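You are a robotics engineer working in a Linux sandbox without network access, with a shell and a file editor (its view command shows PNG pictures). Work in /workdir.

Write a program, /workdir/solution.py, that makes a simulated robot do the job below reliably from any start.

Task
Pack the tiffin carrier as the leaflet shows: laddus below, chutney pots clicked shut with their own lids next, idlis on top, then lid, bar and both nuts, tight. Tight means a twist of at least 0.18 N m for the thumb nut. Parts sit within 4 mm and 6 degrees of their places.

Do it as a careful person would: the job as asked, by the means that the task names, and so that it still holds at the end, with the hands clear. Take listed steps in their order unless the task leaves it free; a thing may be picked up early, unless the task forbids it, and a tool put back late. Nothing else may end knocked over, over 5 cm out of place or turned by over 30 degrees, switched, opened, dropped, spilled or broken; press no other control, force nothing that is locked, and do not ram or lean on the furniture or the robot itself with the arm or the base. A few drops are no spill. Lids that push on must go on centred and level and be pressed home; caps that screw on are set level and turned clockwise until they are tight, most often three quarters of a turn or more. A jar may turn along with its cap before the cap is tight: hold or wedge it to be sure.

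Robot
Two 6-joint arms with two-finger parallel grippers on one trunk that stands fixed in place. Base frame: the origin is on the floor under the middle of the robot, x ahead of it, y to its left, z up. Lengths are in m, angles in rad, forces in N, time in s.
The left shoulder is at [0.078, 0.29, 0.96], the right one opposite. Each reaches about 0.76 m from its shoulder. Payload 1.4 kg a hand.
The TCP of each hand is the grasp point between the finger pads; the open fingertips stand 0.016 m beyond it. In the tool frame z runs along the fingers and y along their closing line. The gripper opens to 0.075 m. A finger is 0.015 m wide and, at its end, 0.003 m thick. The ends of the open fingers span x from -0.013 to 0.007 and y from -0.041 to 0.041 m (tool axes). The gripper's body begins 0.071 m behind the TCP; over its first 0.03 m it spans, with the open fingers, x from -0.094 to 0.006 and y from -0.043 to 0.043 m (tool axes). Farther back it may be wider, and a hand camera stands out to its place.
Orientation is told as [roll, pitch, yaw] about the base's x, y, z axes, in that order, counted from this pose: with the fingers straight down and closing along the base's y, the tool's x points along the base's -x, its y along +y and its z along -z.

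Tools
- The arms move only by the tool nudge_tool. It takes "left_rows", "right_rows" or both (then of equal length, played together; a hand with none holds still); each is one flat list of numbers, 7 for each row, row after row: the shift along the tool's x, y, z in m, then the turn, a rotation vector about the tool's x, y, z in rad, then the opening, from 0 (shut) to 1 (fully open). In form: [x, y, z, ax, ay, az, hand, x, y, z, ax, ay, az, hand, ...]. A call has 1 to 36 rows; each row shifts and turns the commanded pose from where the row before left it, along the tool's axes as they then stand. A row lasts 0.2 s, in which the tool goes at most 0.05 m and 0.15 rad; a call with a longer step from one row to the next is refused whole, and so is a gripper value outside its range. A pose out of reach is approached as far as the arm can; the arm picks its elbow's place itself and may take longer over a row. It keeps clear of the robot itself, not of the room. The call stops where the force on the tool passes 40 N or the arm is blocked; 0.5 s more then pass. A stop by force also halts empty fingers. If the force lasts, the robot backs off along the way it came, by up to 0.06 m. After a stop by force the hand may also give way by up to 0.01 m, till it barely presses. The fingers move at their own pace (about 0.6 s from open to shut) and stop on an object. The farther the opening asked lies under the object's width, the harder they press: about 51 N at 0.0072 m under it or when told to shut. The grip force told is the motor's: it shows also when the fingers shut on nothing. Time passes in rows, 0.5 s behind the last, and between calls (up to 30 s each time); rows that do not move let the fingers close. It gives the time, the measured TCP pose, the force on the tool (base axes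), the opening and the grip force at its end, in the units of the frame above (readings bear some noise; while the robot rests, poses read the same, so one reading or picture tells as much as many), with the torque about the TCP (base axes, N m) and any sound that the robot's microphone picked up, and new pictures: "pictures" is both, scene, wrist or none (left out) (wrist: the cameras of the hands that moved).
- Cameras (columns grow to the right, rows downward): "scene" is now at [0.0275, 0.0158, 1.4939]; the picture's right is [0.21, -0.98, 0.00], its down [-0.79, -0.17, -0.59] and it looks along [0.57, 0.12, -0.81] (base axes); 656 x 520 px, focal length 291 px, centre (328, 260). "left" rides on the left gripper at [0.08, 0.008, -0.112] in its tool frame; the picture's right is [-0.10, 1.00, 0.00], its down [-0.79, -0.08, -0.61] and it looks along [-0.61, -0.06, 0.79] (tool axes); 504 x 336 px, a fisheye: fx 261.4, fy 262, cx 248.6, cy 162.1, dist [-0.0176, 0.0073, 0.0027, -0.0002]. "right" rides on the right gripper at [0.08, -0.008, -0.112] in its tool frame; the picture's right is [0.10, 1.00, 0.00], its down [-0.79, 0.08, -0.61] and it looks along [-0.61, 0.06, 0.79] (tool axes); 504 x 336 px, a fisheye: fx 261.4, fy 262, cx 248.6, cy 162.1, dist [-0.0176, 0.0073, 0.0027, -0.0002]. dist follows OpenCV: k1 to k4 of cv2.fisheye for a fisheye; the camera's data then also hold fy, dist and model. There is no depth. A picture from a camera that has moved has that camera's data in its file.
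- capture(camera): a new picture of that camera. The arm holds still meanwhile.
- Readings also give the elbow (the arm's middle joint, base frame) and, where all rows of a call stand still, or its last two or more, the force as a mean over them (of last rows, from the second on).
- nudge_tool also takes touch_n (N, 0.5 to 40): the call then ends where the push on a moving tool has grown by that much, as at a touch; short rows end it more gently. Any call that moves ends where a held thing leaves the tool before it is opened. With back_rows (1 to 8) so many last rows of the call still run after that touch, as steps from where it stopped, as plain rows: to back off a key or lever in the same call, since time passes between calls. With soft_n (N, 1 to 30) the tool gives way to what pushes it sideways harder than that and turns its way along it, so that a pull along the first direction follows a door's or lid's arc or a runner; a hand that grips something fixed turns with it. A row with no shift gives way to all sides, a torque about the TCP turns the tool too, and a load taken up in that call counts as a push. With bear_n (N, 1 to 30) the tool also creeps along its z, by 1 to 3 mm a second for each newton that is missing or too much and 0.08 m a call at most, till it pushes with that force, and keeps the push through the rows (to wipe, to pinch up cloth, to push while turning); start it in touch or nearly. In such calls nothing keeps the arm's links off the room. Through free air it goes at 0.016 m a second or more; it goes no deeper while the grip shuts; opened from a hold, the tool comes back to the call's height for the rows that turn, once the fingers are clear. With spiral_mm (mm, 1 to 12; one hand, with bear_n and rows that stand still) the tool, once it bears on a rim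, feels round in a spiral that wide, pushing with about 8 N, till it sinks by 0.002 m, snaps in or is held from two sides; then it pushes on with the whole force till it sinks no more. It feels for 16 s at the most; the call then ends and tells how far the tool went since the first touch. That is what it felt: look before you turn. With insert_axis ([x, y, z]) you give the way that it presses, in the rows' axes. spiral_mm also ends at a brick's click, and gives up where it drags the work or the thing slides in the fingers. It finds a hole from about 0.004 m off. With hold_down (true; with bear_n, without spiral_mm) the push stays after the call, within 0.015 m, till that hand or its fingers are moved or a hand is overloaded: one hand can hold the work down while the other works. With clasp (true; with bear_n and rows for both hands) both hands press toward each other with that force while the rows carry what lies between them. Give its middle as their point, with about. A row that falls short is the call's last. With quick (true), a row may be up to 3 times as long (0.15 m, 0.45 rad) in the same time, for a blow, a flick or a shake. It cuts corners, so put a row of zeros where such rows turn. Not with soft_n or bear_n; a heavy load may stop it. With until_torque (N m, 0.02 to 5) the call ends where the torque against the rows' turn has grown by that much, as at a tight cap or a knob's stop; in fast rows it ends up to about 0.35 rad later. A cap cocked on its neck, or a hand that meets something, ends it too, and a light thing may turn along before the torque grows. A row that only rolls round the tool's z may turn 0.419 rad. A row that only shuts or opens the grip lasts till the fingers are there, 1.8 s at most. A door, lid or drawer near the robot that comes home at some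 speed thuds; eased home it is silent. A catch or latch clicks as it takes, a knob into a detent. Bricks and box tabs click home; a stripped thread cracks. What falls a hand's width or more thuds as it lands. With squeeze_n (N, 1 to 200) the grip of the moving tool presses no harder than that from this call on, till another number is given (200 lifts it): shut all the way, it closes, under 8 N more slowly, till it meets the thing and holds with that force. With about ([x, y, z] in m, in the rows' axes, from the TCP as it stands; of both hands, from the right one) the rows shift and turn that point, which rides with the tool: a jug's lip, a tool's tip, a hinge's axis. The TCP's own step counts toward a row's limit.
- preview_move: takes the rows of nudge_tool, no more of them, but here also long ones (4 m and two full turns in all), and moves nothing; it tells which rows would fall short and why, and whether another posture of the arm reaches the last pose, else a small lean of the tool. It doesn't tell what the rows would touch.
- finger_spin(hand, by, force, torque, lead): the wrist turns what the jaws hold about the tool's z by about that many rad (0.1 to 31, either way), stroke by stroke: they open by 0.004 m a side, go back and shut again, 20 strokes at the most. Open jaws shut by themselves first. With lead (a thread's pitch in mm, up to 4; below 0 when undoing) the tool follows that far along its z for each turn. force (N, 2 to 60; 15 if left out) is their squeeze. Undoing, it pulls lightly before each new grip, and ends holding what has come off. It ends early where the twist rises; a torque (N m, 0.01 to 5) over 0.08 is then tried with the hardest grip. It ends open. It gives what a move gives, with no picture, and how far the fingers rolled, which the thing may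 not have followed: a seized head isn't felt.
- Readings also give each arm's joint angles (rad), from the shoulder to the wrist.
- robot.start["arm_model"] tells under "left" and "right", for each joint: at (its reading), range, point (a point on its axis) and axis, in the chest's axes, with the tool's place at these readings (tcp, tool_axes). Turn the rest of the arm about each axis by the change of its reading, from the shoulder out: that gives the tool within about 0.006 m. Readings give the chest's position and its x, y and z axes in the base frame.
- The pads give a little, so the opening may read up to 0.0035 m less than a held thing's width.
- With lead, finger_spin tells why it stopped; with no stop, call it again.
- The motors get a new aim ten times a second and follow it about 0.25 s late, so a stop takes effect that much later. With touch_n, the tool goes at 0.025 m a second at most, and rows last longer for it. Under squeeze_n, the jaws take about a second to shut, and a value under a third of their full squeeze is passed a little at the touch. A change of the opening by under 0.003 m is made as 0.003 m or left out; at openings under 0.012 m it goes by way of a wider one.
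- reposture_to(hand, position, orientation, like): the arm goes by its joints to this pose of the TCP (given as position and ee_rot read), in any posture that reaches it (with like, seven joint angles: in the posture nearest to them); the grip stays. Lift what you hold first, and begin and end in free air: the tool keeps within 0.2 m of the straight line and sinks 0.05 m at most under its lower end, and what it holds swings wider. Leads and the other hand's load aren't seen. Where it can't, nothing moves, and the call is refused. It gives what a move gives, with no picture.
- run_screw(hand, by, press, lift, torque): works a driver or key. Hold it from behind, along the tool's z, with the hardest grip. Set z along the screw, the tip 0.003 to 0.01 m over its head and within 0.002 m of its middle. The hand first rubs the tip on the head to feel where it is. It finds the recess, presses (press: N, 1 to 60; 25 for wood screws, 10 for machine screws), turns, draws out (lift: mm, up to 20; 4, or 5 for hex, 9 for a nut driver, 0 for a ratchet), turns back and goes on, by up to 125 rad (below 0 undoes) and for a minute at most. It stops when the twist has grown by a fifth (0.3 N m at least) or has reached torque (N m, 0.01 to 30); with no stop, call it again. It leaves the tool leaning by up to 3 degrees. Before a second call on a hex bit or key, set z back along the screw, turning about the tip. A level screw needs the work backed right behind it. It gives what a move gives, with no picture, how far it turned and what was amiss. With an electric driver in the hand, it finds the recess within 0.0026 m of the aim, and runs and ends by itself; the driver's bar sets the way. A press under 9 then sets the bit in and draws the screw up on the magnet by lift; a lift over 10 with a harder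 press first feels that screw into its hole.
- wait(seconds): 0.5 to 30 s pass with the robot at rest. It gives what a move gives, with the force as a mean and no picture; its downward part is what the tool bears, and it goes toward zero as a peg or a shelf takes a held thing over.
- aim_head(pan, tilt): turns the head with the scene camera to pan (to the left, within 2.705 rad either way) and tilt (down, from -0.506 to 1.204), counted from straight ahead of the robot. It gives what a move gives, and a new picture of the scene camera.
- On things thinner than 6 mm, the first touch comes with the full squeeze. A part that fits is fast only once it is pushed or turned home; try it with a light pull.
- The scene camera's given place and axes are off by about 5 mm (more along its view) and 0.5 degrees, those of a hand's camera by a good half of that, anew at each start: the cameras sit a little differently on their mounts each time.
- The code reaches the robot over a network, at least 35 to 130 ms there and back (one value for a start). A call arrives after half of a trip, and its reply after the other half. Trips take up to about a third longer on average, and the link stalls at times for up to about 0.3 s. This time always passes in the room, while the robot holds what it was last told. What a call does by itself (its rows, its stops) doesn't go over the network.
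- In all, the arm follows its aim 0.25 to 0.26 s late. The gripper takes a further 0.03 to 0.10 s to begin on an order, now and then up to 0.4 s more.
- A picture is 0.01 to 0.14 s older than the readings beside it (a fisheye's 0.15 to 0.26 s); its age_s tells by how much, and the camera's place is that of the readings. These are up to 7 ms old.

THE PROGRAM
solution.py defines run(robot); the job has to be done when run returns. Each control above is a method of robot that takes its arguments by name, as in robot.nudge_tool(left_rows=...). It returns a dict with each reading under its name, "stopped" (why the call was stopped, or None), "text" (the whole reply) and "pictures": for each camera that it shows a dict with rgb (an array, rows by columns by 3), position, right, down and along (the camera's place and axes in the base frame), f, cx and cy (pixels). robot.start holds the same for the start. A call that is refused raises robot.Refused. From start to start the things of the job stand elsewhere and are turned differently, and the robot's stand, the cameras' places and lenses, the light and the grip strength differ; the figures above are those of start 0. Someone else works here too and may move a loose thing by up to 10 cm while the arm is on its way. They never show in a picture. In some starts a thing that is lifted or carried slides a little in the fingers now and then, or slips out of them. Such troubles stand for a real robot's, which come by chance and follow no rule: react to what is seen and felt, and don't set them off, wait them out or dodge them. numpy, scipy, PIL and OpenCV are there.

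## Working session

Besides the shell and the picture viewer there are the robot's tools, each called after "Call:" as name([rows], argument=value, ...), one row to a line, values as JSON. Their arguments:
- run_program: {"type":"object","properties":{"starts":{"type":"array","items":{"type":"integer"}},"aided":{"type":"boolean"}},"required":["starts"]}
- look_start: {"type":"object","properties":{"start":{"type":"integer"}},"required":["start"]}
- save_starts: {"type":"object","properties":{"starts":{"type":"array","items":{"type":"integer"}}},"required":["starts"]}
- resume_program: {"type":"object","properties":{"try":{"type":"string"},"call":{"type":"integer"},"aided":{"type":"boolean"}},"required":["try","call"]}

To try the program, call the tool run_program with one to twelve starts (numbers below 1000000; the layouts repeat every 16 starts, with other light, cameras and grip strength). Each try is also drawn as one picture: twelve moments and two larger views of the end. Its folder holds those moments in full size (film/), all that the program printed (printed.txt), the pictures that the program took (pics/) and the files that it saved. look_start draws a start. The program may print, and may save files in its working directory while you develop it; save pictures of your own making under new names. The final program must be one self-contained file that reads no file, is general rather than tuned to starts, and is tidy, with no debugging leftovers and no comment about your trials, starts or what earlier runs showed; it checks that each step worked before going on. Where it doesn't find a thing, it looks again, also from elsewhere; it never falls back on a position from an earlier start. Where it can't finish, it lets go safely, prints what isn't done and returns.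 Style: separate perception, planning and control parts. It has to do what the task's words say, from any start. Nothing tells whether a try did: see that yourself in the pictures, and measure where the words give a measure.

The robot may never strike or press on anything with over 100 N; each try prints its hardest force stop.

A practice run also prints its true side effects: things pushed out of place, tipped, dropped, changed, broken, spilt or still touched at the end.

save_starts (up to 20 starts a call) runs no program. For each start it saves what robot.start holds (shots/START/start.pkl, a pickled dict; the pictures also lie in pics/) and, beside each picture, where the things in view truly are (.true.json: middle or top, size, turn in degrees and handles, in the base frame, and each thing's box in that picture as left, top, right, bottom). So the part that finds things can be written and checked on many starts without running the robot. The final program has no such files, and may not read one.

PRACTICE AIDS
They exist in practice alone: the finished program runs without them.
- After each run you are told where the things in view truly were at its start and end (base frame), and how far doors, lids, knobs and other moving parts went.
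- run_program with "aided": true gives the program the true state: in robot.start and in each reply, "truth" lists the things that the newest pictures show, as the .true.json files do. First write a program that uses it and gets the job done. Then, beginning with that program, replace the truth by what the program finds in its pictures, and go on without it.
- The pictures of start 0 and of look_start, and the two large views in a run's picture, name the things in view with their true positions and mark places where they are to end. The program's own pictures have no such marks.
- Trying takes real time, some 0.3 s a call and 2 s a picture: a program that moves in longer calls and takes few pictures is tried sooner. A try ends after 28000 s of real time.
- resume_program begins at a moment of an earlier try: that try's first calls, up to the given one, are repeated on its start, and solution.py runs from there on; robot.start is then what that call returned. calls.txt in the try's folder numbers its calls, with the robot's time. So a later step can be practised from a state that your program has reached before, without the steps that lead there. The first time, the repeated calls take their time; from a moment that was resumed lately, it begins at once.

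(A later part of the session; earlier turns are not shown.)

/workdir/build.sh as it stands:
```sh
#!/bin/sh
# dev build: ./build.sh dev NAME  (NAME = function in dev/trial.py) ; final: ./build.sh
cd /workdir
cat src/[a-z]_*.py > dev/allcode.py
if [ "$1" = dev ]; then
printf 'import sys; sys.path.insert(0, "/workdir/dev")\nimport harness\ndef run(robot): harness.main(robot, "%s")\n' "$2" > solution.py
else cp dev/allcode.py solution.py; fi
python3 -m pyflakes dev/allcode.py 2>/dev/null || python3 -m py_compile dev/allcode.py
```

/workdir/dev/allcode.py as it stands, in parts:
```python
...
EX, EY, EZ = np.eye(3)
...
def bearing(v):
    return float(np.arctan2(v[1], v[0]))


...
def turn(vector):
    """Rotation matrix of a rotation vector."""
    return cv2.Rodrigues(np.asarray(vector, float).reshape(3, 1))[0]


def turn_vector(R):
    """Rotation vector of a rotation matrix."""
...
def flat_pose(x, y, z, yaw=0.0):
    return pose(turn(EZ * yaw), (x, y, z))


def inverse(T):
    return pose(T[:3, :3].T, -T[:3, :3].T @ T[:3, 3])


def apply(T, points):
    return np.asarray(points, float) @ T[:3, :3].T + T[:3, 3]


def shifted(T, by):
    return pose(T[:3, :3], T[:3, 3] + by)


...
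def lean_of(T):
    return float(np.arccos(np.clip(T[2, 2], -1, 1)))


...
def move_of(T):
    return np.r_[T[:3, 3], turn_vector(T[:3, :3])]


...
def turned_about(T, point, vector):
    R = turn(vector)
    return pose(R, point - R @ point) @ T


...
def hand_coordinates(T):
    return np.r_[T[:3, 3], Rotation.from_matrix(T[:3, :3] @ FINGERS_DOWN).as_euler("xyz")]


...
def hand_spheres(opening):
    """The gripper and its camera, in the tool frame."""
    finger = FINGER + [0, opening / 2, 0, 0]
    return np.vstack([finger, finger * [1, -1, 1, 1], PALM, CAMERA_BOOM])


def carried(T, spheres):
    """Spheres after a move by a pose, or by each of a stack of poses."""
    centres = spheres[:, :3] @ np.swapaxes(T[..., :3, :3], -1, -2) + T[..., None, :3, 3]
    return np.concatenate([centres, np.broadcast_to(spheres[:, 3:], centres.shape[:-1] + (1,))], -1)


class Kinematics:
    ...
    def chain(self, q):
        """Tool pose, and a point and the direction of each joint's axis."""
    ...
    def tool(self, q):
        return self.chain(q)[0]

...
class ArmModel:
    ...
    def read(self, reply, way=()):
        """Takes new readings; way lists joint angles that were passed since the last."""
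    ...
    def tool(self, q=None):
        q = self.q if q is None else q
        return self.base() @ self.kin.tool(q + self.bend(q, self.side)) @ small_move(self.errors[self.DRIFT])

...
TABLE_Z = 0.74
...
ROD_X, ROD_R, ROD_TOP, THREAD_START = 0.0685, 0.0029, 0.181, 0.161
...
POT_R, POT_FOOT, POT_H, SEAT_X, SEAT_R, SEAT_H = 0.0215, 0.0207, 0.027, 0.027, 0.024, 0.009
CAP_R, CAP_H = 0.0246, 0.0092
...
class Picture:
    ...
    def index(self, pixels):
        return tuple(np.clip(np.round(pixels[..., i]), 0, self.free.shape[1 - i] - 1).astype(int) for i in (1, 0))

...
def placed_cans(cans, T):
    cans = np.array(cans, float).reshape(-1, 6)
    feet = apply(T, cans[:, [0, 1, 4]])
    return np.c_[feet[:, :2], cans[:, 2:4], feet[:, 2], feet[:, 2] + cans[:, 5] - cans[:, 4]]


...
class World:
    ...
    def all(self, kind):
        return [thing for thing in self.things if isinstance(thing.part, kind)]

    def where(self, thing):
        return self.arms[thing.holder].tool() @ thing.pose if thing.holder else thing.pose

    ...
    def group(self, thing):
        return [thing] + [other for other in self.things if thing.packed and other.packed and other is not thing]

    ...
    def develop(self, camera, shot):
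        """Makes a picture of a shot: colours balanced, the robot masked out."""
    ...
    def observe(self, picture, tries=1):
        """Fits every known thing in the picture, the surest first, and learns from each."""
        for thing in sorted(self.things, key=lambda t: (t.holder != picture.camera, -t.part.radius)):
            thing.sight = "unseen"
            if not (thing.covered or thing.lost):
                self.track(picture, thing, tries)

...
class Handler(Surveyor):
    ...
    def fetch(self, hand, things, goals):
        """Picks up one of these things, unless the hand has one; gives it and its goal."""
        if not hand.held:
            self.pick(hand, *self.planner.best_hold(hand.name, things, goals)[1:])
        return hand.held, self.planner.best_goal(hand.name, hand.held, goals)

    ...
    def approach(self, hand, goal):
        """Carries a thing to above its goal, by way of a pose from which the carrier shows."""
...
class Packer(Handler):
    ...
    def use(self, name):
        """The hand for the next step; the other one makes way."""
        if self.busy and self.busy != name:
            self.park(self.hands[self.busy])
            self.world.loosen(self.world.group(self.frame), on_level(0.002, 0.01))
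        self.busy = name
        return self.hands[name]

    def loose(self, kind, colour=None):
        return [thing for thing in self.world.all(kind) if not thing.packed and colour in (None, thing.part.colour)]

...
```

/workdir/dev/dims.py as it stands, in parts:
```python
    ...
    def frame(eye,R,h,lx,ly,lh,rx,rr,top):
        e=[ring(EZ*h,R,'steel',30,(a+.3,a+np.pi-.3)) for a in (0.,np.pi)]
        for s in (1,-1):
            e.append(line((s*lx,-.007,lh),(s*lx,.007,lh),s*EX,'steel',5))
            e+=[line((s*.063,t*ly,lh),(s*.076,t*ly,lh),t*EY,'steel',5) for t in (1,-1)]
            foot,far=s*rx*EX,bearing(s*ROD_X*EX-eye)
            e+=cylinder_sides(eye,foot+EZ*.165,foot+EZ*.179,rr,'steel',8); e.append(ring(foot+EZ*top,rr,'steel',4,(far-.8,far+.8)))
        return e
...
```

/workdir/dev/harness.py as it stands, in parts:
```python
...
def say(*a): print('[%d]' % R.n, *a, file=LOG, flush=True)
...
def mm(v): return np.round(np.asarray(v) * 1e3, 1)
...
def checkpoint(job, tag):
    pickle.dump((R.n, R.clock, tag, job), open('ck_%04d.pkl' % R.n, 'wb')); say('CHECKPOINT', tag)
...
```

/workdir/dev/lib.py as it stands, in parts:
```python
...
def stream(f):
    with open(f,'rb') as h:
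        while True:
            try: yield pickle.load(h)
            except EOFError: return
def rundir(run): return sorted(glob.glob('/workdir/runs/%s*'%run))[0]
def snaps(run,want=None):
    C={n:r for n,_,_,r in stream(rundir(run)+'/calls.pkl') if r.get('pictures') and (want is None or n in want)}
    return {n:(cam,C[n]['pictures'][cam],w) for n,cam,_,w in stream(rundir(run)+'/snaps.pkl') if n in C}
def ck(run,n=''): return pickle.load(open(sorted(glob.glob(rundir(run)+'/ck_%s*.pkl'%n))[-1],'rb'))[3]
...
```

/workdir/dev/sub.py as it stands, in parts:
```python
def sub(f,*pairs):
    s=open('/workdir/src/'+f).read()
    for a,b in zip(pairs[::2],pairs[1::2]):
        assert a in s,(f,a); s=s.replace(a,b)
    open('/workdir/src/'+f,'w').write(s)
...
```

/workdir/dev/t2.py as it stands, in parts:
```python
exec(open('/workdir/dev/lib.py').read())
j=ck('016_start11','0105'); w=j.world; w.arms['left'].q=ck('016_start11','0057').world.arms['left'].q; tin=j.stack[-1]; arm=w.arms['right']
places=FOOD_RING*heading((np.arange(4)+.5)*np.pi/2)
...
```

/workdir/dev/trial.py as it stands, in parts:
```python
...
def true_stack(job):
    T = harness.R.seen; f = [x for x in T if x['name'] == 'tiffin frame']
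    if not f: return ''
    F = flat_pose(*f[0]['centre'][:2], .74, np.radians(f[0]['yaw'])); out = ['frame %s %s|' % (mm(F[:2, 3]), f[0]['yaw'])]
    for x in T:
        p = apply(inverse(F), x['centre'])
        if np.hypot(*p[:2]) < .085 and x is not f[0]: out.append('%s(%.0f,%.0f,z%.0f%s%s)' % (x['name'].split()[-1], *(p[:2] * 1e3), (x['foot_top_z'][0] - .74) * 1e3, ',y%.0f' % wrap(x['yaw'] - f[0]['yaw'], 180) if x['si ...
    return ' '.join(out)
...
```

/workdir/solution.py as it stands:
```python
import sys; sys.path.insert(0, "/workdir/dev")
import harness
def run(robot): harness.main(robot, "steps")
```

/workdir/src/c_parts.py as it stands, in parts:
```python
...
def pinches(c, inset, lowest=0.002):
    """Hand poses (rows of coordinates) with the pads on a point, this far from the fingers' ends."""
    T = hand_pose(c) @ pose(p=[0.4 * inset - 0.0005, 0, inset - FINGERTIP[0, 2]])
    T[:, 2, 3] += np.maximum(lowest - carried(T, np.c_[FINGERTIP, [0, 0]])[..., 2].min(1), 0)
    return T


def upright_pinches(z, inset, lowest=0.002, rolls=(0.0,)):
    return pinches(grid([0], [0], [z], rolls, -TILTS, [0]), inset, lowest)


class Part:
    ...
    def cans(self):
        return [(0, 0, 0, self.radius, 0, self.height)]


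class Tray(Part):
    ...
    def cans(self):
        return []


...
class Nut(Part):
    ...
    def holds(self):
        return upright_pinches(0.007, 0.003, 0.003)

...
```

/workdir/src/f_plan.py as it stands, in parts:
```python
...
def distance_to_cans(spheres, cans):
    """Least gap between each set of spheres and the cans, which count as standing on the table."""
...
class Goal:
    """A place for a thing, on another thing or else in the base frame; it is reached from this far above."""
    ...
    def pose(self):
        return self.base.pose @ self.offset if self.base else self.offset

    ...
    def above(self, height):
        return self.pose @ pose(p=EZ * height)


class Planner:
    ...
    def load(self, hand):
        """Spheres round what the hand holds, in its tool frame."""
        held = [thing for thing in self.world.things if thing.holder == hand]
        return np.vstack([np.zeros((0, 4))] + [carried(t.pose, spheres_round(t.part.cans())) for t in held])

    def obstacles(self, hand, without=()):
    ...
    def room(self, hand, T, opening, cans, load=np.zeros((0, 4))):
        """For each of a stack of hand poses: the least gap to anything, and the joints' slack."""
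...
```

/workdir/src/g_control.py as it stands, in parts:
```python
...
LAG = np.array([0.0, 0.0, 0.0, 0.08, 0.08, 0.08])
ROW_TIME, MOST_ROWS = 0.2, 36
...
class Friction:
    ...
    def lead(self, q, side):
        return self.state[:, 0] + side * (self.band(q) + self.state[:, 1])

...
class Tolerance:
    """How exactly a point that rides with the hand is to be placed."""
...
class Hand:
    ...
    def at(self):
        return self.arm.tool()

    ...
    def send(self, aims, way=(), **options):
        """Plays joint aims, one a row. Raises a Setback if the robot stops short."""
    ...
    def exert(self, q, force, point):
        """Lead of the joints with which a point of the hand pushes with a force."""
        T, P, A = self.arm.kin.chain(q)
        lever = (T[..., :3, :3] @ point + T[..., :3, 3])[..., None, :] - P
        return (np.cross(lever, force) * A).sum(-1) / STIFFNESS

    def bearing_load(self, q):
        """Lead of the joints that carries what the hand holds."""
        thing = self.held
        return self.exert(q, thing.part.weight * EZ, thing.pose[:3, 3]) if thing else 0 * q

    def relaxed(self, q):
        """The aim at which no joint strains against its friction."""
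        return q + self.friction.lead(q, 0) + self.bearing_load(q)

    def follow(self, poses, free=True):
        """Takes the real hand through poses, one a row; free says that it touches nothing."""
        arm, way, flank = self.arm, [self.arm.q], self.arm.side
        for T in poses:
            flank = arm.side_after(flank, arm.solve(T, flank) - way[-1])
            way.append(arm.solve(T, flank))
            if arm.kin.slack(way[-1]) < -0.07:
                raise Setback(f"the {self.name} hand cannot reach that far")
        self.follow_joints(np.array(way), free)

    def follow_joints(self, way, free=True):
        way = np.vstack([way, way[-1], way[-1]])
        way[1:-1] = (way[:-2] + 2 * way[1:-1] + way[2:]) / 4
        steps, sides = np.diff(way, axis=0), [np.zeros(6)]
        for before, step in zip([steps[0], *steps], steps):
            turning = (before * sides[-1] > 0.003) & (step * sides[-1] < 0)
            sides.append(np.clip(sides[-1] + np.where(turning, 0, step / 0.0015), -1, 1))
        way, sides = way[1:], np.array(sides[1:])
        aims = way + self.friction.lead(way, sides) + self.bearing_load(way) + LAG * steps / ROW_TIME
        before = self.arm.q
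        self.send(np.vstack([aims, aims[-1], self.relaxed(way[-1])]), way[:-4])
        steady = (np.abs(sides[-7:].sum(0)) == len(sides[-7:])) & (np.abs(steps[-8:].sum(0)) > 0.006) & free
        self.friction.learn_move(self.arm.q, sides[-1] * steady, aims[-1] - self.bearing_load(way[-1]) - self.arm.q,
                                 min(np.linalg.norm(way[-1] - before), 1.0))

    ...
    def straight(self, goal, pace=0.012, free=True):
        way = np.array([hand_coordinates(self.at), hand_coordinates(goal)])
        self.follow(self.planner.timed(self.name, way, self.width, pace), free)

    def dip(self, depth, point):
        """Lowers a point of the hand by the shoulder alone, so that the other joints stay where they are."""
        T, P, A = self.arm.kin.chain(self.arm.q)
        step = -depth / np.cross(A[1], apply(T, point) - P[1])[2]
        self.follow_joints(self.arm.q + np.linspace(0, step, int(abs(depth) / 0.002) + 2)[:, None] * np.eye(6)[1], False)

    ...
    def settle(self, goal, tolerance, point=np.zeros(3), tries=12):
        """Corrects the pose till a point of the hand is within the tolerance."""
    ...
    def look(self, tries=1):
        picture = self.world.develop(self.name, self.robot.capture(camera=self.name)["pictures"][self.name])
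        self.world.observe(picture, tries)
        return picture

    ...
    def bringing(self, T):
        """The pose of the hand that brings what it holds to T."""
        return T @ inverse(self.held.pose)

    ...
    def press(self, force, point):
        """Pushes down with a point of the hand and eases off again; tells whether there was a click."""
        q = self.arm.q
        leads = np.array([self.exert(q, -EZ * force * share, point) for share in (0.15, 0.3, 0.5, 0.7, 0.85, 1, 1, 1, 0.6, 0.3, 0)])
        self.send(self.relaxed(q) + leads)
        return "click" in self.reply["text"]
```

View /workdir/dev/v.png

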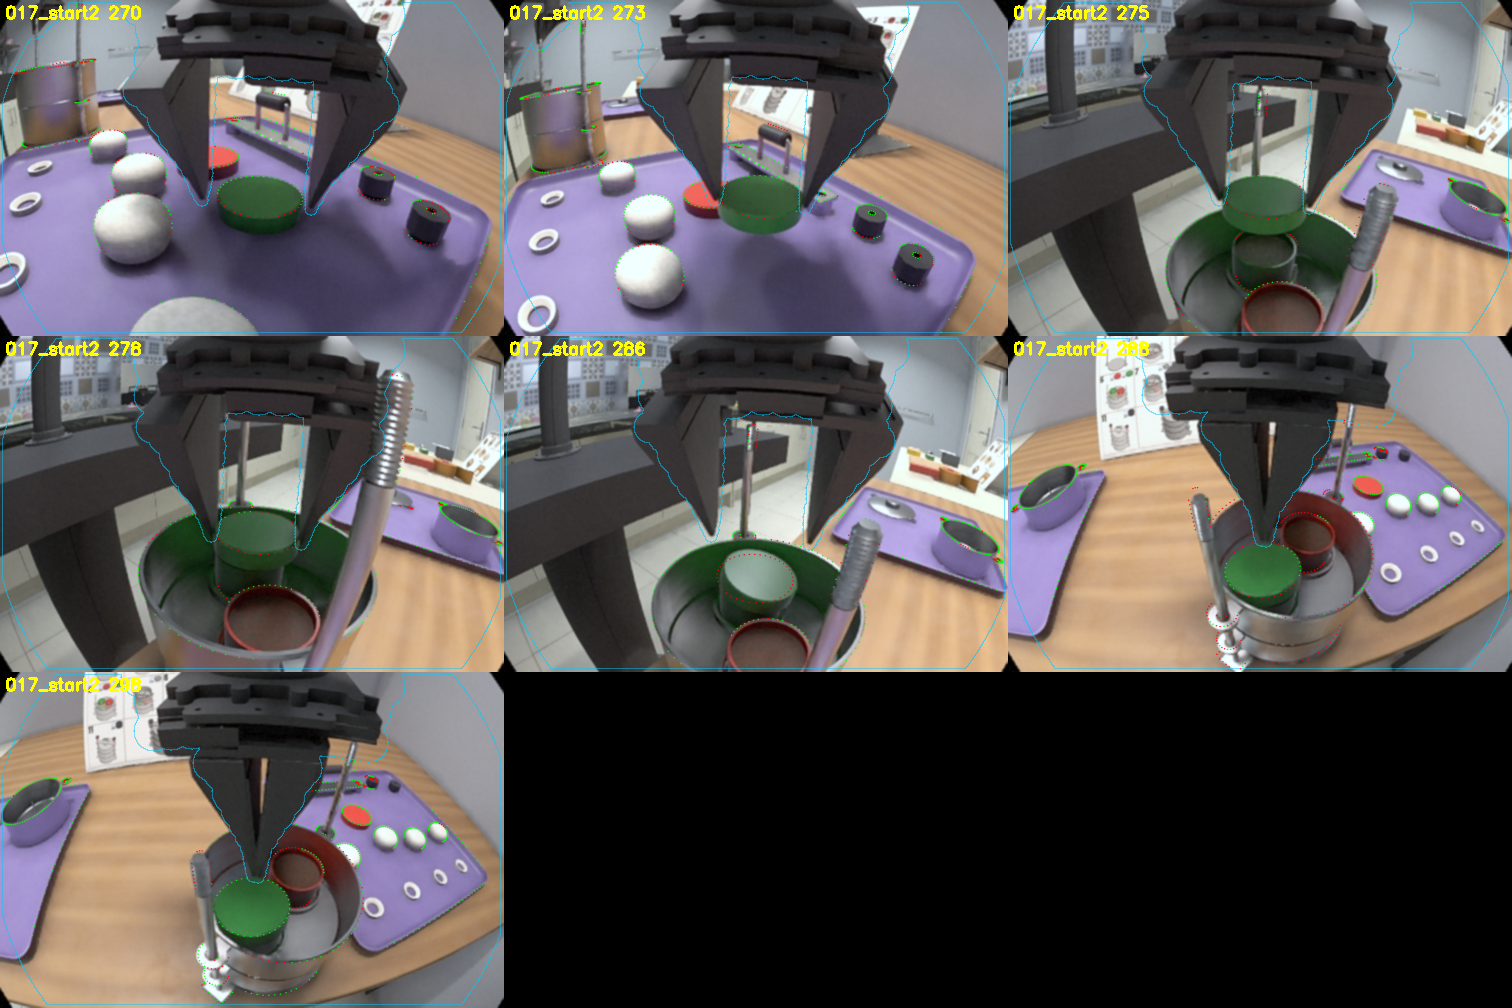

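```bash
cd /workdir && cat > dev/q.py <<'E'
exec(open('/workdir/dev/lib.py').read())
import re
for run in ['017_start2','017_start3','017_start4','017_start5','017_start7','017_start8','016_start0','016_start1','016_start6','016_start11']:
    L=open(rundir(run)+'/log.txt').read().split('\n')
    st=[(int(re.match(r'\[(\d+)\]',l).group(1)),l) for l in L if ' STEP ' in l]+[(9999,'')]
    C={n:r for n,_,_,r in stream(rundir(run)+'/calls.pkl') if r.get('truth')}
    rng=[(a[0],b[0]) for a,b in zip(st,st[1:]) if "'s lid" in a[1]]
    if run.startswith('017'): rng=rng[::2]
    for a,b in rng:
        out=[]
        for n in [n for n in sorted(C) if a<n<=b][-2:]:
            T=C[n]['truth']; names=[x['name'] for x in T]
            for c in ('green','red'):
                p=[x for x in T if c in x['name'] and 'pot' in x['name'] and 'lid' not in x['name']]; l=[x for x in T if c in x['name'] and 'lid' in x['name']]
                if p and l:
                    d=(np.array(l[0]['centre'])-p[0]['centre'])*1e3
                    if np.hypot(*d[:2])<15: out.append('%d %s %s t%s'%(n,c[0],d.round(1),l[0]['tilt']))
        mv=[l for l in L if 'move r' in l and a<int(re.match(r'\[(\d+)\]',l).group(1))<=b][-2]
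        print(run,out,mv[mv.index('err'):][:22])
print(names)
E
python3 dev/q.py
```

```text
017_start2 [] err [2.6 1.2 8.3] 0.8d
017_start2 [] err [0.5 1.2 7.5] 0.1d
017_start3 [] err [0.9 1.1 6.9] 0.5d
017_start3 [] err [ 0.6 -0.1  2.3] 0
017_start4 [] err [0.2 0.4 7. ] 0.3d
017_start4 [] err [1.3 1.1 3.4] 0.2d
017_start5 [] err [0.4 1.7 7.5] 0.5d
017_start5 [] err [-0.5 -0.9  2.6] 0
017_start7 [] err [-0.1  0.4  6.6] 0
017_start7 [] err [0.9 0.6 5.7] 0.5d
017_start8 [] err [1.  1.1 6.9] 0.4d
017_start8 [] err [ 0.5 -0.1  2.8] 0
016_start0 [] err [-0.9 -0.4  2.7] 0
016_start0 [] err [-0.1 -0.8  1.6] 0
016_start1 [] err [1.5 0.3 8.7] 0.4d
016_start1 [] err [0.7 0.7 3. ] 0.2d
016_start6 [] err [-0.7 -0.3  1.8] 0
016_start6 [] err [-0.4 -0.2  2.8] 0
016_start11 [] err [1.  1.3 7.6] 0.2d
016_start11 [] err [0.2 0.6 5.4] 0.4d
['tiffin frame', 'divided tin', 'pot tin', 'divided tin', 'tiffin lid', 'laddu', 'idli', 'laddu', 'idli', 'laddu', 'idli', 'laddu', 'idli', 'chutney pot', 'chutney pot', 'carrying bar']
```

```bash
cd /workdir && cat > dev/q.py <<'E'
exec(open('/workdir/dev/lib.py').read())
import re
for run in ['017_start2','017_start3','017_start4','017_start5','017_start7','017_start8','016_start0','016_start1','016_start6','016_start11']:
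    L=open(rundir(run)+'/log.txt').read().split('\n')
    st=[(int(re.match(r'\[(\d+)\]',l).group(1)),l) for l in L if ' STEP ' in l]+[(9999,'')]
    C={n:r for n,_,_,r in stream(rundir(run)+'/calls.pkl') if r.get('truth')}
    rng=[(a[0],b[0]) for a,b in zip(st,st[1:]) if "'s lid" in a[1]]
    if run.startswith('017'): rng=rng[::2]
    for (a,b),col in zip(rng,('green','red')):
        out=[]
        ns=[n for n in sorted(C) if a<n<=b][-2:]
        S=snaps(run,ns)
        for n in ns:
            T=C[n]['truth']
            l=[x for x in T if 'lid' in x['name'] and 'tiffin' not in x['name']]; p=[x for x in T if x['name']=='chutney pot']
            cam,shot,w=S[n]; pic=w.develop(cam,shot); w.observe(pic,2)
            cap=[t for t in w.all(Cap) if t.part.colour==col][0]; pot=[t for t in w.all(Pot) if t.part.colour==col][0]
            bc=apply(w.where(cap),EZ*CAP_H/2); bp=apply(pot.pose,EZ*POT_H/2)
            if l and p:
                lc=min(l,key=lambda x:np.linalg.norm(x['centre']-bc)); pc=min(p,key=lambda x:np.linalg.norm(x['centre']-bp))
                out.append('%d true %s t%s bel %s sh%.0f'%(n,((np.array(lc['centre'])-pc['centre'])*1e3).round(1),lc['tilt'],((bc-bp)*1e3).round(1),cap.share*100))
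        mv=[l for l in L if 'move r' in l and a<int(re.match(r'\[(\d+)\]',l).group(1))<=b][-2]
        print(run,col[0],out,mv[mv.index('err'):][:20])
E
python3 dev/q.py
```

```text
Traceback (most recent call last):
  File "/workdir/dev/q.py", line 16, in <module>
    cam,shot,w=S[n]; pic=w.develop(cam,shot); w.observe(pic,2)
               ~^^^
KeyError: 285
```

```bash
cd /workdir && sed -i "s/if r.get('truth')}/if r.get('truth') and r.get('pictures')}/" dev/q.py && python3 dev/q.py
```

```text
017_start2 g [] err [2.6 1.2 8.3] 0.
017_start2 r [] err [0.5 1.2 7.5] 0.
017_start3 g ['334 true [ 0.  2. 25.] t0 bel [-0.   2.  24.3] sh57', '341 true [ 0. -1. 15.] t0 bel [ 0.4  0.4 13.2] sh81'] err [0.9 1.1 6.9] 0.
017_start3 r ['367 true [ 1.  1. 21.] t1 bel [ 0.2  0.2 20.5] sh96', '372 true [ 0.  0. 15.] t0 bel [ 0.4  0.5 14.4] sh100'] err [ 0.6 -0.1  2.3]
017_start4 g [] err [0.2 0.4 7. ] 0.
017_start4 r [] err [1.3 1.1 3.4] 0.
017_start5 g [] err [0.4 1.7 7.5] 0.
017_start5 r [] err [-0.5 -0.9  2.6]
017_start7 g [] err [-0.1  0.4  6.6]
017_start7 r [] err [0.9 0.6 5.7] 0.
017_start8 g [] err [1.  1.1 6.9] 0.
017_start8 r [] err [ 0.5 -0.1  2.8]
016_start0 g [] err [-0.9 -0.4  2.7]
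016_start0 r [] err [-0.1 -0.8  1.6]
016_start1 g [] err [1.5 0.3 8.7] 0.
016_start1 r [] err [0.7 0.7 3. ] 0.
016_start6 g ['318 true [-3. -2. 22.] t1 bel [-2.1 -2.1 20.9] sh0', '327 true [ 0.  0. 15.] t0 bel [-0.6 -1.  13.9] sh55'] err [-0.7 -0.3  1.8]
016_start6 r ['339 true [-27.  46.  15.] t0 bel [-2.3  0.3 18.7] sh77', '348 true [-27.  46.  15.] t0 bel [ 0.5 -0.5 14.8] sh88'] err [-0.4 -0.2  2.8]
016_start11 g [] err [1.  1.3 7.6] 0.
016_start11 r [] err [0.2 0.6 5.4] 0.
```

```bash
cd /workdir && cat > dev/q.py <<'E'
exec(open('/workdir/dev/lib.py').read())
import re
for run in ['017_start2','017_start3','017_start4','017_start5','017_start7','017_start8','016_start0','016_start1','016_start6','016_start11']:
    L=open(rundir(run)+'/log.txt').read().split('\n')
    st=[(int(re.match(r'\[(\d+)\]',l).group(1)),l) for l in L if ' STEP ' in l]+[(9999,'')]
    C={n:r for n,_,_,r in stream(rundir(run)+'/calls.pkl') if r.get('pictures')}
    rng=[(a[0],b[0]) for a,b in zip(st,st[1:]) if "'s lid" in a[1]]
    if run.startswith('017'): rng=rng[::2]
    for (a,b),col in zip(rng,('green','red')):
        n=[n for n in sorted(C) if a<n<=b][-2]
        cam,shot,w=snaps(run,[n])[n]; pic=w.develop(cam,shot); w.observe(pic,2)
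        cap=[t for t in w.all(Cap) if t.part.colour==col][0]; pot=[t for t in w.all(Pot) if t.part.colour==col][0]
        if not cap.holder: continue
        P=Planner(w); P.unknown_top=TABLE_Z
        T=w.arms['right'].tool(); d=(pot.pose[:3,3]+EZ*(POT_H-.004))-w.where(cap)[:3,3]; T=shifted(T,d)
        sp=carried(T,hand_spheres(w.arms['right'].opening)); out=[]
        for t in w.things:
            if t.packed and t is not cap:
                g=distance_to_cans(sp[:,None],placed_cans(t.part.cans(),t.pose)); i=g.argmin()
                if g[i]<.008: out.append('%s %.1f at %s'%(t,g[i]*1e3,(hand_spheres(.049)[i,:3]*1e3).round()))
        mv=[l for l in L if 'move r' in l and a<int(re.match(r'\[(\d+)\]',l).group(1))<=b][-2]
        print(run,col[0],'tilt %.2f'%np.arccos(-T[2,2]),out,'cap in hand',(cap.pose[:3,3]*1e3).round(1),mv[mv.index('err'):][:20])
E
python3 dev/q.py
```

```text
017_start2 g tilt 0.49 ['green pot 3.1 at [  6. -26.  14.]', 'pot tin 5.8 at [-14.  26.   7.]'] cap in hand [ 4.  -0.2 20.7] err [2.6 1.2 8.3] 0.
017_start2 r tilt 0.19 ['red pot 2.8 at [ 1. 26. 14.]'] cap in hand [ 0.9  0.3 18.3] err [0.5 1.2 7.5] 0.
017_start3 g tilt 0.39 ['green pot 2.6 at [ 1. 26. 14.]'] cap in hand [ 2.5  0.9 20.6] err [0.9 1.1 6.9] 0.
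017_start3 r tilt 0.18 ['red pot 3.0 at [ 1. 26. 14.]'] cap in hand [-0.1  0.3 18.1] err [ 0.6 -0.1  2.3]
017_start4 g tilt 0.49 ['green pot 2.8 at [ 6. 26. 14.]', 'pot tin 6.5 at [-14.  26.   7.]'] cap in hand [ 3.7  0.7 21.4] err [0.2 0.4 7. ] 0.
017_start4 r tilt 0.19 ['red pot 2.6 at [ 1. 26. 14.]'] cap in hand [ 0.6  0.4 19. ] err [1.3 1.1 3.4] 0.
017_start5 g tilt 0.60 ['green pot 2.9 at [  1. -26.  14.]'] cap in hand [ 2.7 -0.1 20.5] err [0.4 1.7 7.5] 0.
017_start5 r tilt 0.19 ['red pot 2.9 at [ 1. 26. 14.]'] cap in hand [ 0.   0.2 17.7] err [-0.5 -0.9  2.6]
017_start7 g tilt 0.57 ['green pot 3.0 at [ 1. 26. 14.]'] cap in hand [ 2.5  0.5 20.7] err [-0.1  0.4  6.6]
017_start7 r tilt 0.18 ['red pot 3.2 at [-3. 26. 14.]'] cap in hand [-0.5  0.1 19.2] err [0.9 0.6 5.7] 0.
017_start8 g tilt 0.38 ['green pot 2.9 at [ 1. 26. 14.]', 'pot tin 7.2 at [-18. -27.   3.]'] cap in hand [ 2.3  0.7 20.4] err [1.  1.1 6.9] 0.
017_start8 r tilt 0.17 ['red pot 2.7 at [ 1. 26. 14.]'] cap in hand [ 0.7  0.4 20.4] err [ 0.5 -0.1  2.8]
016_start0 g tilt 0.80 ['frame 5.7 at [  0. -24. -94.]', 'green pot 2.4 at [  6. -26.  14.]'] cap in hand [ 5.6 -0.5 19.8] err [-0.9 -0.4  2.7]
016_start0 r tilt 0.60 ['frame 3.6 at [-70. -33. -42.]', 'red pot 2.8 at [ 1. 26. 14.]', 'pot tin 4.7 at [-14. -26.   7.]'] cap in hand [ 3.1  0.4 19.7] err [-0.1 -0.8  1.6]
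016_start1 g tilt 0.20 ['frame -3.5 at [-61. -10. -82.]', 'green pot 2.0 at [  6. -26.  14.]', 'pot tin 0.1 at [-18.  27.   3.]'] cap in hand [ 6.3 -0.9 17.7] err [1.5 0.3 8.7] 0.
016_start1 r tilt 0.18 ['red pot 3.3 at [ -3. -26.  14.]'] cap in hand [-0.4 -0.1 18.8] err [0.7 0.7 3. ] 0.
016_start6 g tilt 0.39 ['green pot 3.2 at [ 1. 26. 14.]'] cap in hand [ 1.4  0.2 20. ] err [-0.7 -0.3  1.8]
016_start6 r tilt 0.29 ['frame 2.8 at [-10. -10. -82.]', 'red pot 3.1 at [-3. 26. 14.]', 'pot tin 7.4 at [ 5. 27. -7.]'] cap in hand [ 0.1  0.2 18.7] err [-0.4 -0.2  2.8]
016_start11 g tilt 0.38 ['frame 6.6 at [  52.    0. -126.]', 'green pot 2.6 at [  1. -26.  14.]'] cap in hand [ 1.1 -0.1 18.2] err [1.  1.3 7.6] 0.
016_start11 r tilt 0.17 ['red pot 3.0 at [ 1. 26. 14.]'] cap in hand [-0.5  0.2 19.5] err [0.2 0.6 5.4] 0.
```

```bash
cd /workdir
python3 - <<'E'
import sys; sys.path.insert(0,'/workdir/dev')
from sub import *
sub('/workdir/src/g_control.py','return "click" in self.reply["text"]','return "snap" in self.reply["text"] or "click" in self.reply["text"]')
sub('/workdir/src/g_control.py','''    def follow(self, poses, free=True):
        """Takes the real hand through poses, one a row; free says that it touches nothing."""
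        arm, way''','''    def joint_way(self, poses):
        """The readings that take the real hand through poses."""
        arm, way''','''        self.follow_joints(np.array(way), free)

    def follow_joints(self, way, free=True):
        way = np.vstack''','''        return np.array(way)

    def follow(self, poses, free=True):
        """Takes the real hand through poses, one a row; free says that it touches nothing."""
        self.follow_joints(self.joint_way(poses), free)

    def aims_along(self, way):
        """A smoothed way, the side toward which each joint moves on it, and the aims that lead along it."""
        way = np.vstack''','''        aims = way + self.friction.lead(way, sides) + self.bearing_load(way) + LAG * steps / ROW_TIME
        before = self.arm.q
''','''        return way, sides, way + self.friction.lead(way, sides) + self.bearing_load(way) + LAG * steps / ROW_TIME

    def follow_joints(self, way, free=True):
        before, (way, sides, aims) = self.arm.q, self.aims_along(way)
        steps = np.diff(way, axis=0, prepend=[before])
''')
E
cat dev/sub.py
cat >> dev/trial.py <<'E'

def longest_run(ok):
    labels, count = ndimage.label(ok)
    return np.flatnonzero(labels == np.bincount(labels)[1:].argmax() + 1) if count else np.zeros(0, int)
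def stroke_range(job, hand, place, hold, without, opening):
    yaws = bearing(place - hand.arm.kin.shoulder) + np.arange(-3.0, 3.0, 0.05)
    hold = pose(turn(-EZ * hand_coordinates(hold)[5])) @ hold
    T = np.array([flat_pose(*place, a) for a in yaws]) @ hold
    gaps, slack = job.planner.room(hand.name, T, opening, job.planner.obstacles(hand.name, without))
    run = longest_run((gaps > 0.003) & (slack > 0.07))
    return hold, yaws[run]
def nutstate(job, nut, seat): return mm(move_of(inverse(seat.pose) @ job.world.where(nut))[:3]), 'lean %.1f' % np.degrees(lean_of(job.world.where(nut))), 'share %.2f' % nut.share
def twist(hand):
    h = hand; q = h.arm.q; lag = h.aim - q; T, P, A = h.arm.kin.chain(q)
    return 'lag', mm(lag - h.friction.lead(q, 0)), 'T', h.reply[h.name + '_torque'], 'F', h.reply[h.name + '_ft_force'], 'w', mm(h.width), h.reply[h.name + '_grasp_force']
def turn_by(hand, place, angle, push, pace=0.1, drop=0.0, **opt):
    T0 = hand.at; n = int(abs(angle) / pace) + 1
    s = np.r_[0.3, np.ones(n - 1), 0.5, 0.2]; s = np.cumsum(s) / s.sum()
    poses = [shifted(turned_about(T0, place, EZ * angle * t), -EZ * drop * t) for t in s]
    way, sides, aims = hand.aims_along(hand.joint_way(poses))
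    aims = aims + hand.exert(way, -EZ * push, apply(inverse(T0), place))
    try: hand.send(np.vstack([aims, aims[-1]]), way[:-4], **opt)
    except Stopped as e: say('stopped', e); return False
    say('   turned %.3f of %.3f' % (turn_vector(hand.at[:3, :3] @ T0[:3, :3].T)[2], angle), 'err', mm(apply(hand.at, apply(inverse(T0), place)) - place), *twist(hand))
    return True
def nut_on(job, tag, side=1):
    w = job.world; hand = job.use('right'); bar = w.all(Bar)[0]
    seat = Goal(job.frame, pose(p=[side * ROD_X, 0, ROD_TOP]), 0.02)
    nut, goal = job.fetch(hand, job.loose(Nut), [seat])
    say('nut in hand', mm(nut.pose[:3, 3]), 'tilt %.2f' % np.arccos(-hand.at[2, 2]), 'w', mm(hand.width))
    place = seat.pose[:3, 3]
    hold, yaws = stroke_range(job, hand, place, inverse(nut.pose), [], hand.width)
    say('range', yaws[[0, -1]] * 100)
    T = flat_pose(*place, yaws[-1]) @ hold @ nut.pose
    goal = Goal(job.frame, inverse(job.frame.pose) @ T, 0.02)
    job.approach(hand, goal)
    point = nut.pose[:3, 3]
    hand.straight(hand.bringing(goal.above(0.004))); job.look(hand)
    hand.settle(hand.bringing(goal.above(0.0035)), Tolerance(0.0005, 0.0015, 0.02, 0.05), point); job.look(hand)
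    say('before dip', *nutstate(job, nut, seat))
    checkpoint(job, ('hover', side, yaws))
def nut_dip(job, tag):
    _, side, yaws = tag
    w = job.world; hand = job.use('right'); nut = hand.held; point = nut.pose[:3, 3]
    seat = Goal(job.frame, pose(p=[side * ROD_X, 0, ROD_TOP]), 0.02)
    for d in (0.008, 0.008):
        hand.dip(d, point); say('dip', *nutstate(job, nut, seat)); job.look(hand); say('seen', *nutstate(job, nut, seat))
    total = yaws[-1] - yaws[0] - 0.1
    for i in range(4):
        turn_by(hand, w.where(nut)[:3, 3], -total / 4, 3.0); say('turn', *nutstate(job, nut, seat)); job.look(hand); say('seen', *nutstate(job, nut, seat))
    checkpoint(job, ('turned', side, yaws))
    for f in (2, 4, 6):
        q = hand.arm.q; hand.send([hand.relaxed(q) + hand.exert(q, EZ * (f + 4), point)] * 3); say('pull', f, *nutstate(job, nut, seat), *twist(hand))
    job.look(hand); say('seen', *nutstate(job, nut, seat))
    say(true_stack(job))
def nutA(job, tag):
    nut_on(job, tag); nut_dip(job, pickle.load(open(sorted(glob.glob('ck_*'))[-1], 'rb'))[2])
E
./build.sh dev nutA; python3 - <<'E'
exec(open('/workdir/dev/lib.py').read())
import trial
for run in ('017_start2','017_start3','017_start5','017_start8'):
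    job=ck(run); h=job.hands['right']
    for s in (1,-1):
        for tilt in (0,.15,.25,.35,.5,.6):
          r=[]
          for z in (.181,.1655):
            place=apply(job.frame.pose,[s*ROD_X,0,z])
            hold=pinches(np.array([[0,0,.007,0,-tilt,0]]),.003,.003)[0]
            hold,y=trial.stroke_range(job,h,place,hold,[],.032); r.append((y[[0,-1]]-bearing(place-h.arm.kin.shoulder)).round(2) if len(y) else None)
          print(run,s,tilt,r)
E
```

```text
def sub(f,*pairs):
    s=open('/workdir/src/'+f).read()
    for a,b in zip(pairs[::2],pairs[1::2]):
        assert a in s,(f,a); s=s.replace(a,b)
    open('/workdir/src/'+f,'w').write(s)
def between(f,a,b,new):
    s=open('/workdir/src/'+f).read(); i=s.index(a); k=s.index(b,i+1) if b else len(s)
    open('/workdir/src/'+f,'w').write(s[:i]+new+s[k:])
017_start2 1 0 [array([-2. , -0.9]), array([-2. ,  0.9])]
017_start2 1 0.15 [array([-2.,  2.]), array([0.5, 2. ])]
017_start2 1 0.25 [array([-1.8,  1.8]), array([0.5, 1.9])]
017_start2 1 0.35 [array([-1.6,  1.6]), array([0.5, 1.8])]
017_start2 1 0.5 [array([-1.6,  1.6]), array([0.5, 1.6])]
017_start2 1 0.6 [array([-1.6,  1.5]), array([0.5, 1.6])]
017_start2 -1 0 [array([-2. , -0.9]), array([-0.9,  2. ])]
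017_start2 -1 0.15 [array([-2.,  2.]), array([-1.,  2.])]
017_start2 -1 0.25 [array([-1.8,  1.8]), array([-1.9,  1.9])]
017_start2 -1 0.35 [array([-1.6,  1.6]), array([-1.8,  1.8])]
017_start2 -1 0.5 [array([-1.6,  1.6]), array([-1.6,  1.6])]
017_start2 -1 0.6 [array([-1.6,  1.5]), array([-1.6,  0.7])]
017_start3 1 0 [array([-2.,  2.]), array([-1.,  2.])]
017_start3 1 0.15 [array([-2.,  2.]), array([-2.,  2.])]
017_start3 1 0.25 [array([-1.9,  1.9]), array([-1.9,  1.9])]
017_start3 1 0.35 [array([-1.8,  1.7]), array([-1.9,  1.9])]
017_start3 1 0.5 [array([-1.6,  1.6]), array([-1.7,  1.6])]
017_start3 1 0.6 [array([-1.6,  1.6]), array([-1.6,  1.6])]
017_start3 -1 0 [array([-2.,  2.]), array([-2. ,  0.9])]
017_start3 -1 0.15 [array([-2.,  2.]), array([-2.,  2.])]
017_start3 -1 0.25 [array([-1.9,  1.9]), array([-1.9,  1.9])]
017_start3 -1 0.35 [array([-1.8,  1.8]), array([-1.9,  1.9])]
017_start3 -1 0.5 [array([-1.6,  1.6]), array([-1.7,  1.7])]
017_start3 -1 0.6 [array([-1.6,  1.6]), array([-1.6,  1.6])]
017_start5 1 0 [array([-2.1,  2. ]), array([-0.9,  2. ])]
017_start5 1 0.15 [array([-2. ,  1.9]), array([-1.1,  1.9])]
017_start5 1 0.25 [array([-1.9,  1.9]), array([-2. ,  1.9])]
017_start5 1 0.35 [array([-1.8,  1.8]), array([-1.9,  1.9])]
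017_start5 1 0.5 [array([-1.6,  1.6]), array([-1.7,  1.7])]
017_start5 1 0.6 [array([-1.6,  1.6]), array([-1.6,  1.6])]
017_start5 -1 0 [array([-2.1,  2. ]), array([-2.1,  0.9])]
017_start5 -1 0.15 [array([-2. ,  1.9]), array([-2. ,  1.9])]
017_start5 -1 0.25 [array([-1.9,  1.9]), array([-2. ,  1.9])]
017_start5 -1 0.35 [array([-1.8,  1.8]), array([-1.9,  1.9])]
017_start5 -1 0.5 [array([-1.6,  1.6]), array([-1.7,  1.7])]
017_start5 -1 0.6 [array([-1.6,  1.6]), array([-1.6,  1.6])]
017_start8 1 0 [array([-2. , -0.7]), array([-1.,  2.])]
017_start8 1 0.15 [array([-2.,  2.]), array([0.8, 2. ])]
017_start8 1 0.25 [array([-1.9,  1.9]), array([-1.9, -0.5])]
017_start8 1 0.35 [array([-1.7,  1.7]), array([-1.9,  1.9])]
017_start8 1 0.5 [array([-1.6,  1.6]), array([-1.6,  1.7])]
017_start8 1 0.6 [array([-1.6,  1.6]), array([-1.6,  0.6])]
017_start8 -1 0 [array([-2.,  2.]), array([-2. ,  0.8])]
017_start8 -1 0.15 [array([-2.,  2.]), array([0.3, 2. ])]
017_start8 -1 0.25 [array([-1.9,  1.9]), array([0.2, 1.9])]
017_start8 -1 0.35 [array([-1.8,  1.8]), array([-1.9,  1.9])]
017_start8 -1 0.5 [array([-1.6,  1.6]), array([-1.7,  1.8])]
017_start8 -1 0.6 [array([-1.6,  1.6]), array([-1.6,  1.6])]Traceback (most recent call last):
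  File "<stdin>", line 3, in <module>
  File "/workdir/dev/sub.py", line 2, in sub
    s=open('/workdir/src/'+f).read()
      ~~~~^^^^^^^^^^^^^^^^^^^
FileNotFoundError: [Errno 2] No such file or directory: '/workdir/src//workdir/src/g_control.py'
```

```bash
cd /workdir && python3 - <<'E'
import sys; sys.path.insert(0,'/workdir/dev')
from sub import *
sub('g_control.py','return "click" in self.reply["text"]','return "snap" in self.reply["text"] or "click" in self.reply["text"]')
sub('g_control.py','''    def follow(self, poses, free=True):
        """Takes the real hand through poses, one a row; free says that it touches nothing."""
        arm, way''','''    def joint_way(self, poses):
        """The readings that take the real hand through poses."""
        arm, way''','''        self.follow_joints(np.array(way), free)

    def follow_joints(self, way, free=True):
        way = np.vstack''','''        return np.array(way)

    def follow(self, poses, free=True):
        """Takes the real hand through poses, one a row; free says that it touches nothing."""
        self.follow_joints(self.joint_way(poses), free)

    def aims_along(self, way):
        """A smoothed way, the side toward which each joint moves on it, and the aims that lead along it."""
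        way = np.vstack''','''        aims = way + self.friction.lead(way, sides) + self.bearing_load(way) + LAG * steps / ROW_TIME
        before = self.arm.q
''','''        return way, sides, way + self.friction.lead(way, sides) + self.bearing_load(way) + LAG * steps / ROW_TIME

    def follow_joints(self, way, free=True):
        before, (way, sides, aims) = self.arm.q, self.aims_along(way)
        steps = np.diff(way, axis=0, prepend=[before])
''')
sub('c_parts.py','return upright_pinches(0.007, 0.003, 0.003)','return upright_pinches(0.008, 0.003, 0.0045)')
E
./build.sh dev nutA
```

```text
(no output)
```

Call:
resume_program(try="017_start2", call=506, aided=true)

```text
start 2: the program ran to its end; ended at 1098 s after 30 calls; force stops 0; side effects: ti nut is still touched; picture: runs/018_start2/film.png
truly, at the start (base frame, m): tiffin frame middle [0.47, 0.076, 0.831], turned 45.0 degrees; divided tin middle [0.424, 0.318, 0.768], turned -50.0 degrees; pot tin middle [0.576, 0.462, 0.768], turned -40.0 degrees; divided tin middle [0.576, 0.318, 0.768], turned -48.0 degrees; tiffin lid middle [0.424, 0.462, 0.753], turned -42.0 degrees; laddu middle [0.382, -0.149, 0.763], turned -81.0 degrees; idli middle [0.454, -0.137, 0.755], turned -81.0 degrees; laddu middle [0.393, -0.22, 0.763], turned -81.0 degrees; idli middle [0.483, -0.22, 0.755], turned -85.0 degrees; laddu middle [0.405, -0.291, 0.763], turned -81.0 degrees; idli middle [0.477, -0.279, 0.755], turned -81.0 degrees; laddu middle [0.417, -0.362, 0.763], turned -81.0 degrees; idli middle [0.489, -0.35, 0.755], turned -81.0 degrees; chutney pot middle [0.526, -0.125, 0.757], turned -81.0 degrees; chutney pot middle [0.561, -0.339, 0.757], turned -81.0 degrees; carrying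 bar middle [0.607, -0.171, 0.772], turned -81.0 degrees
truly, at the end (base frame, m): tiffin frame middle [0.37, -0.02, 0.831], turned -47.0 degrees; divided tin middle [0.37, -0.019, 0.773], turned -47.0 degrees; pot tin middle [0.37, -0.019, 0.818], turned -47.0 degrees; divided tin middle [0.371, -0.019, 0.863], turned -47.0 degrees; tiffin lid middle [0.37, -0.02, 0.894], turned -48.0 degrees; laddu middle [0.339, -0.017, 0.772], turned -67.0 degrees; idli middle [0.369, -0.052, 0.857], turned -54.0 degrees; laddu middle [0.368, 0.018, 0.772], turned -7.0 degrees; idli middle [0.371, 0.012, 0.856], turned 122.0 degrees; laddu middle [0.402, -0.02, 0.773], turned 53.0 degrees; idli middle [0.403, -0.023, 0.857], turned 6.0 degrees; laddu middle [0.37, -0.05, 0.773], turned -52.0 degrees; idli middle [0.338, -0.017, 0.856], turned -173.0 degrees; chutney pot middle [0.352, 0.001, 0.813], turned 158.0 degrees; chutney pot middle [0.389, -0.039, 0.814], turned -9.0 degrees; carrying bar middle [0.37, -0.019, 0.919], turned -47.0 degrees
restored /workdir/runs/017_start2/ck_0506.pkl 20
calls 536 clock 1098.3 real 79 cpu 3
```

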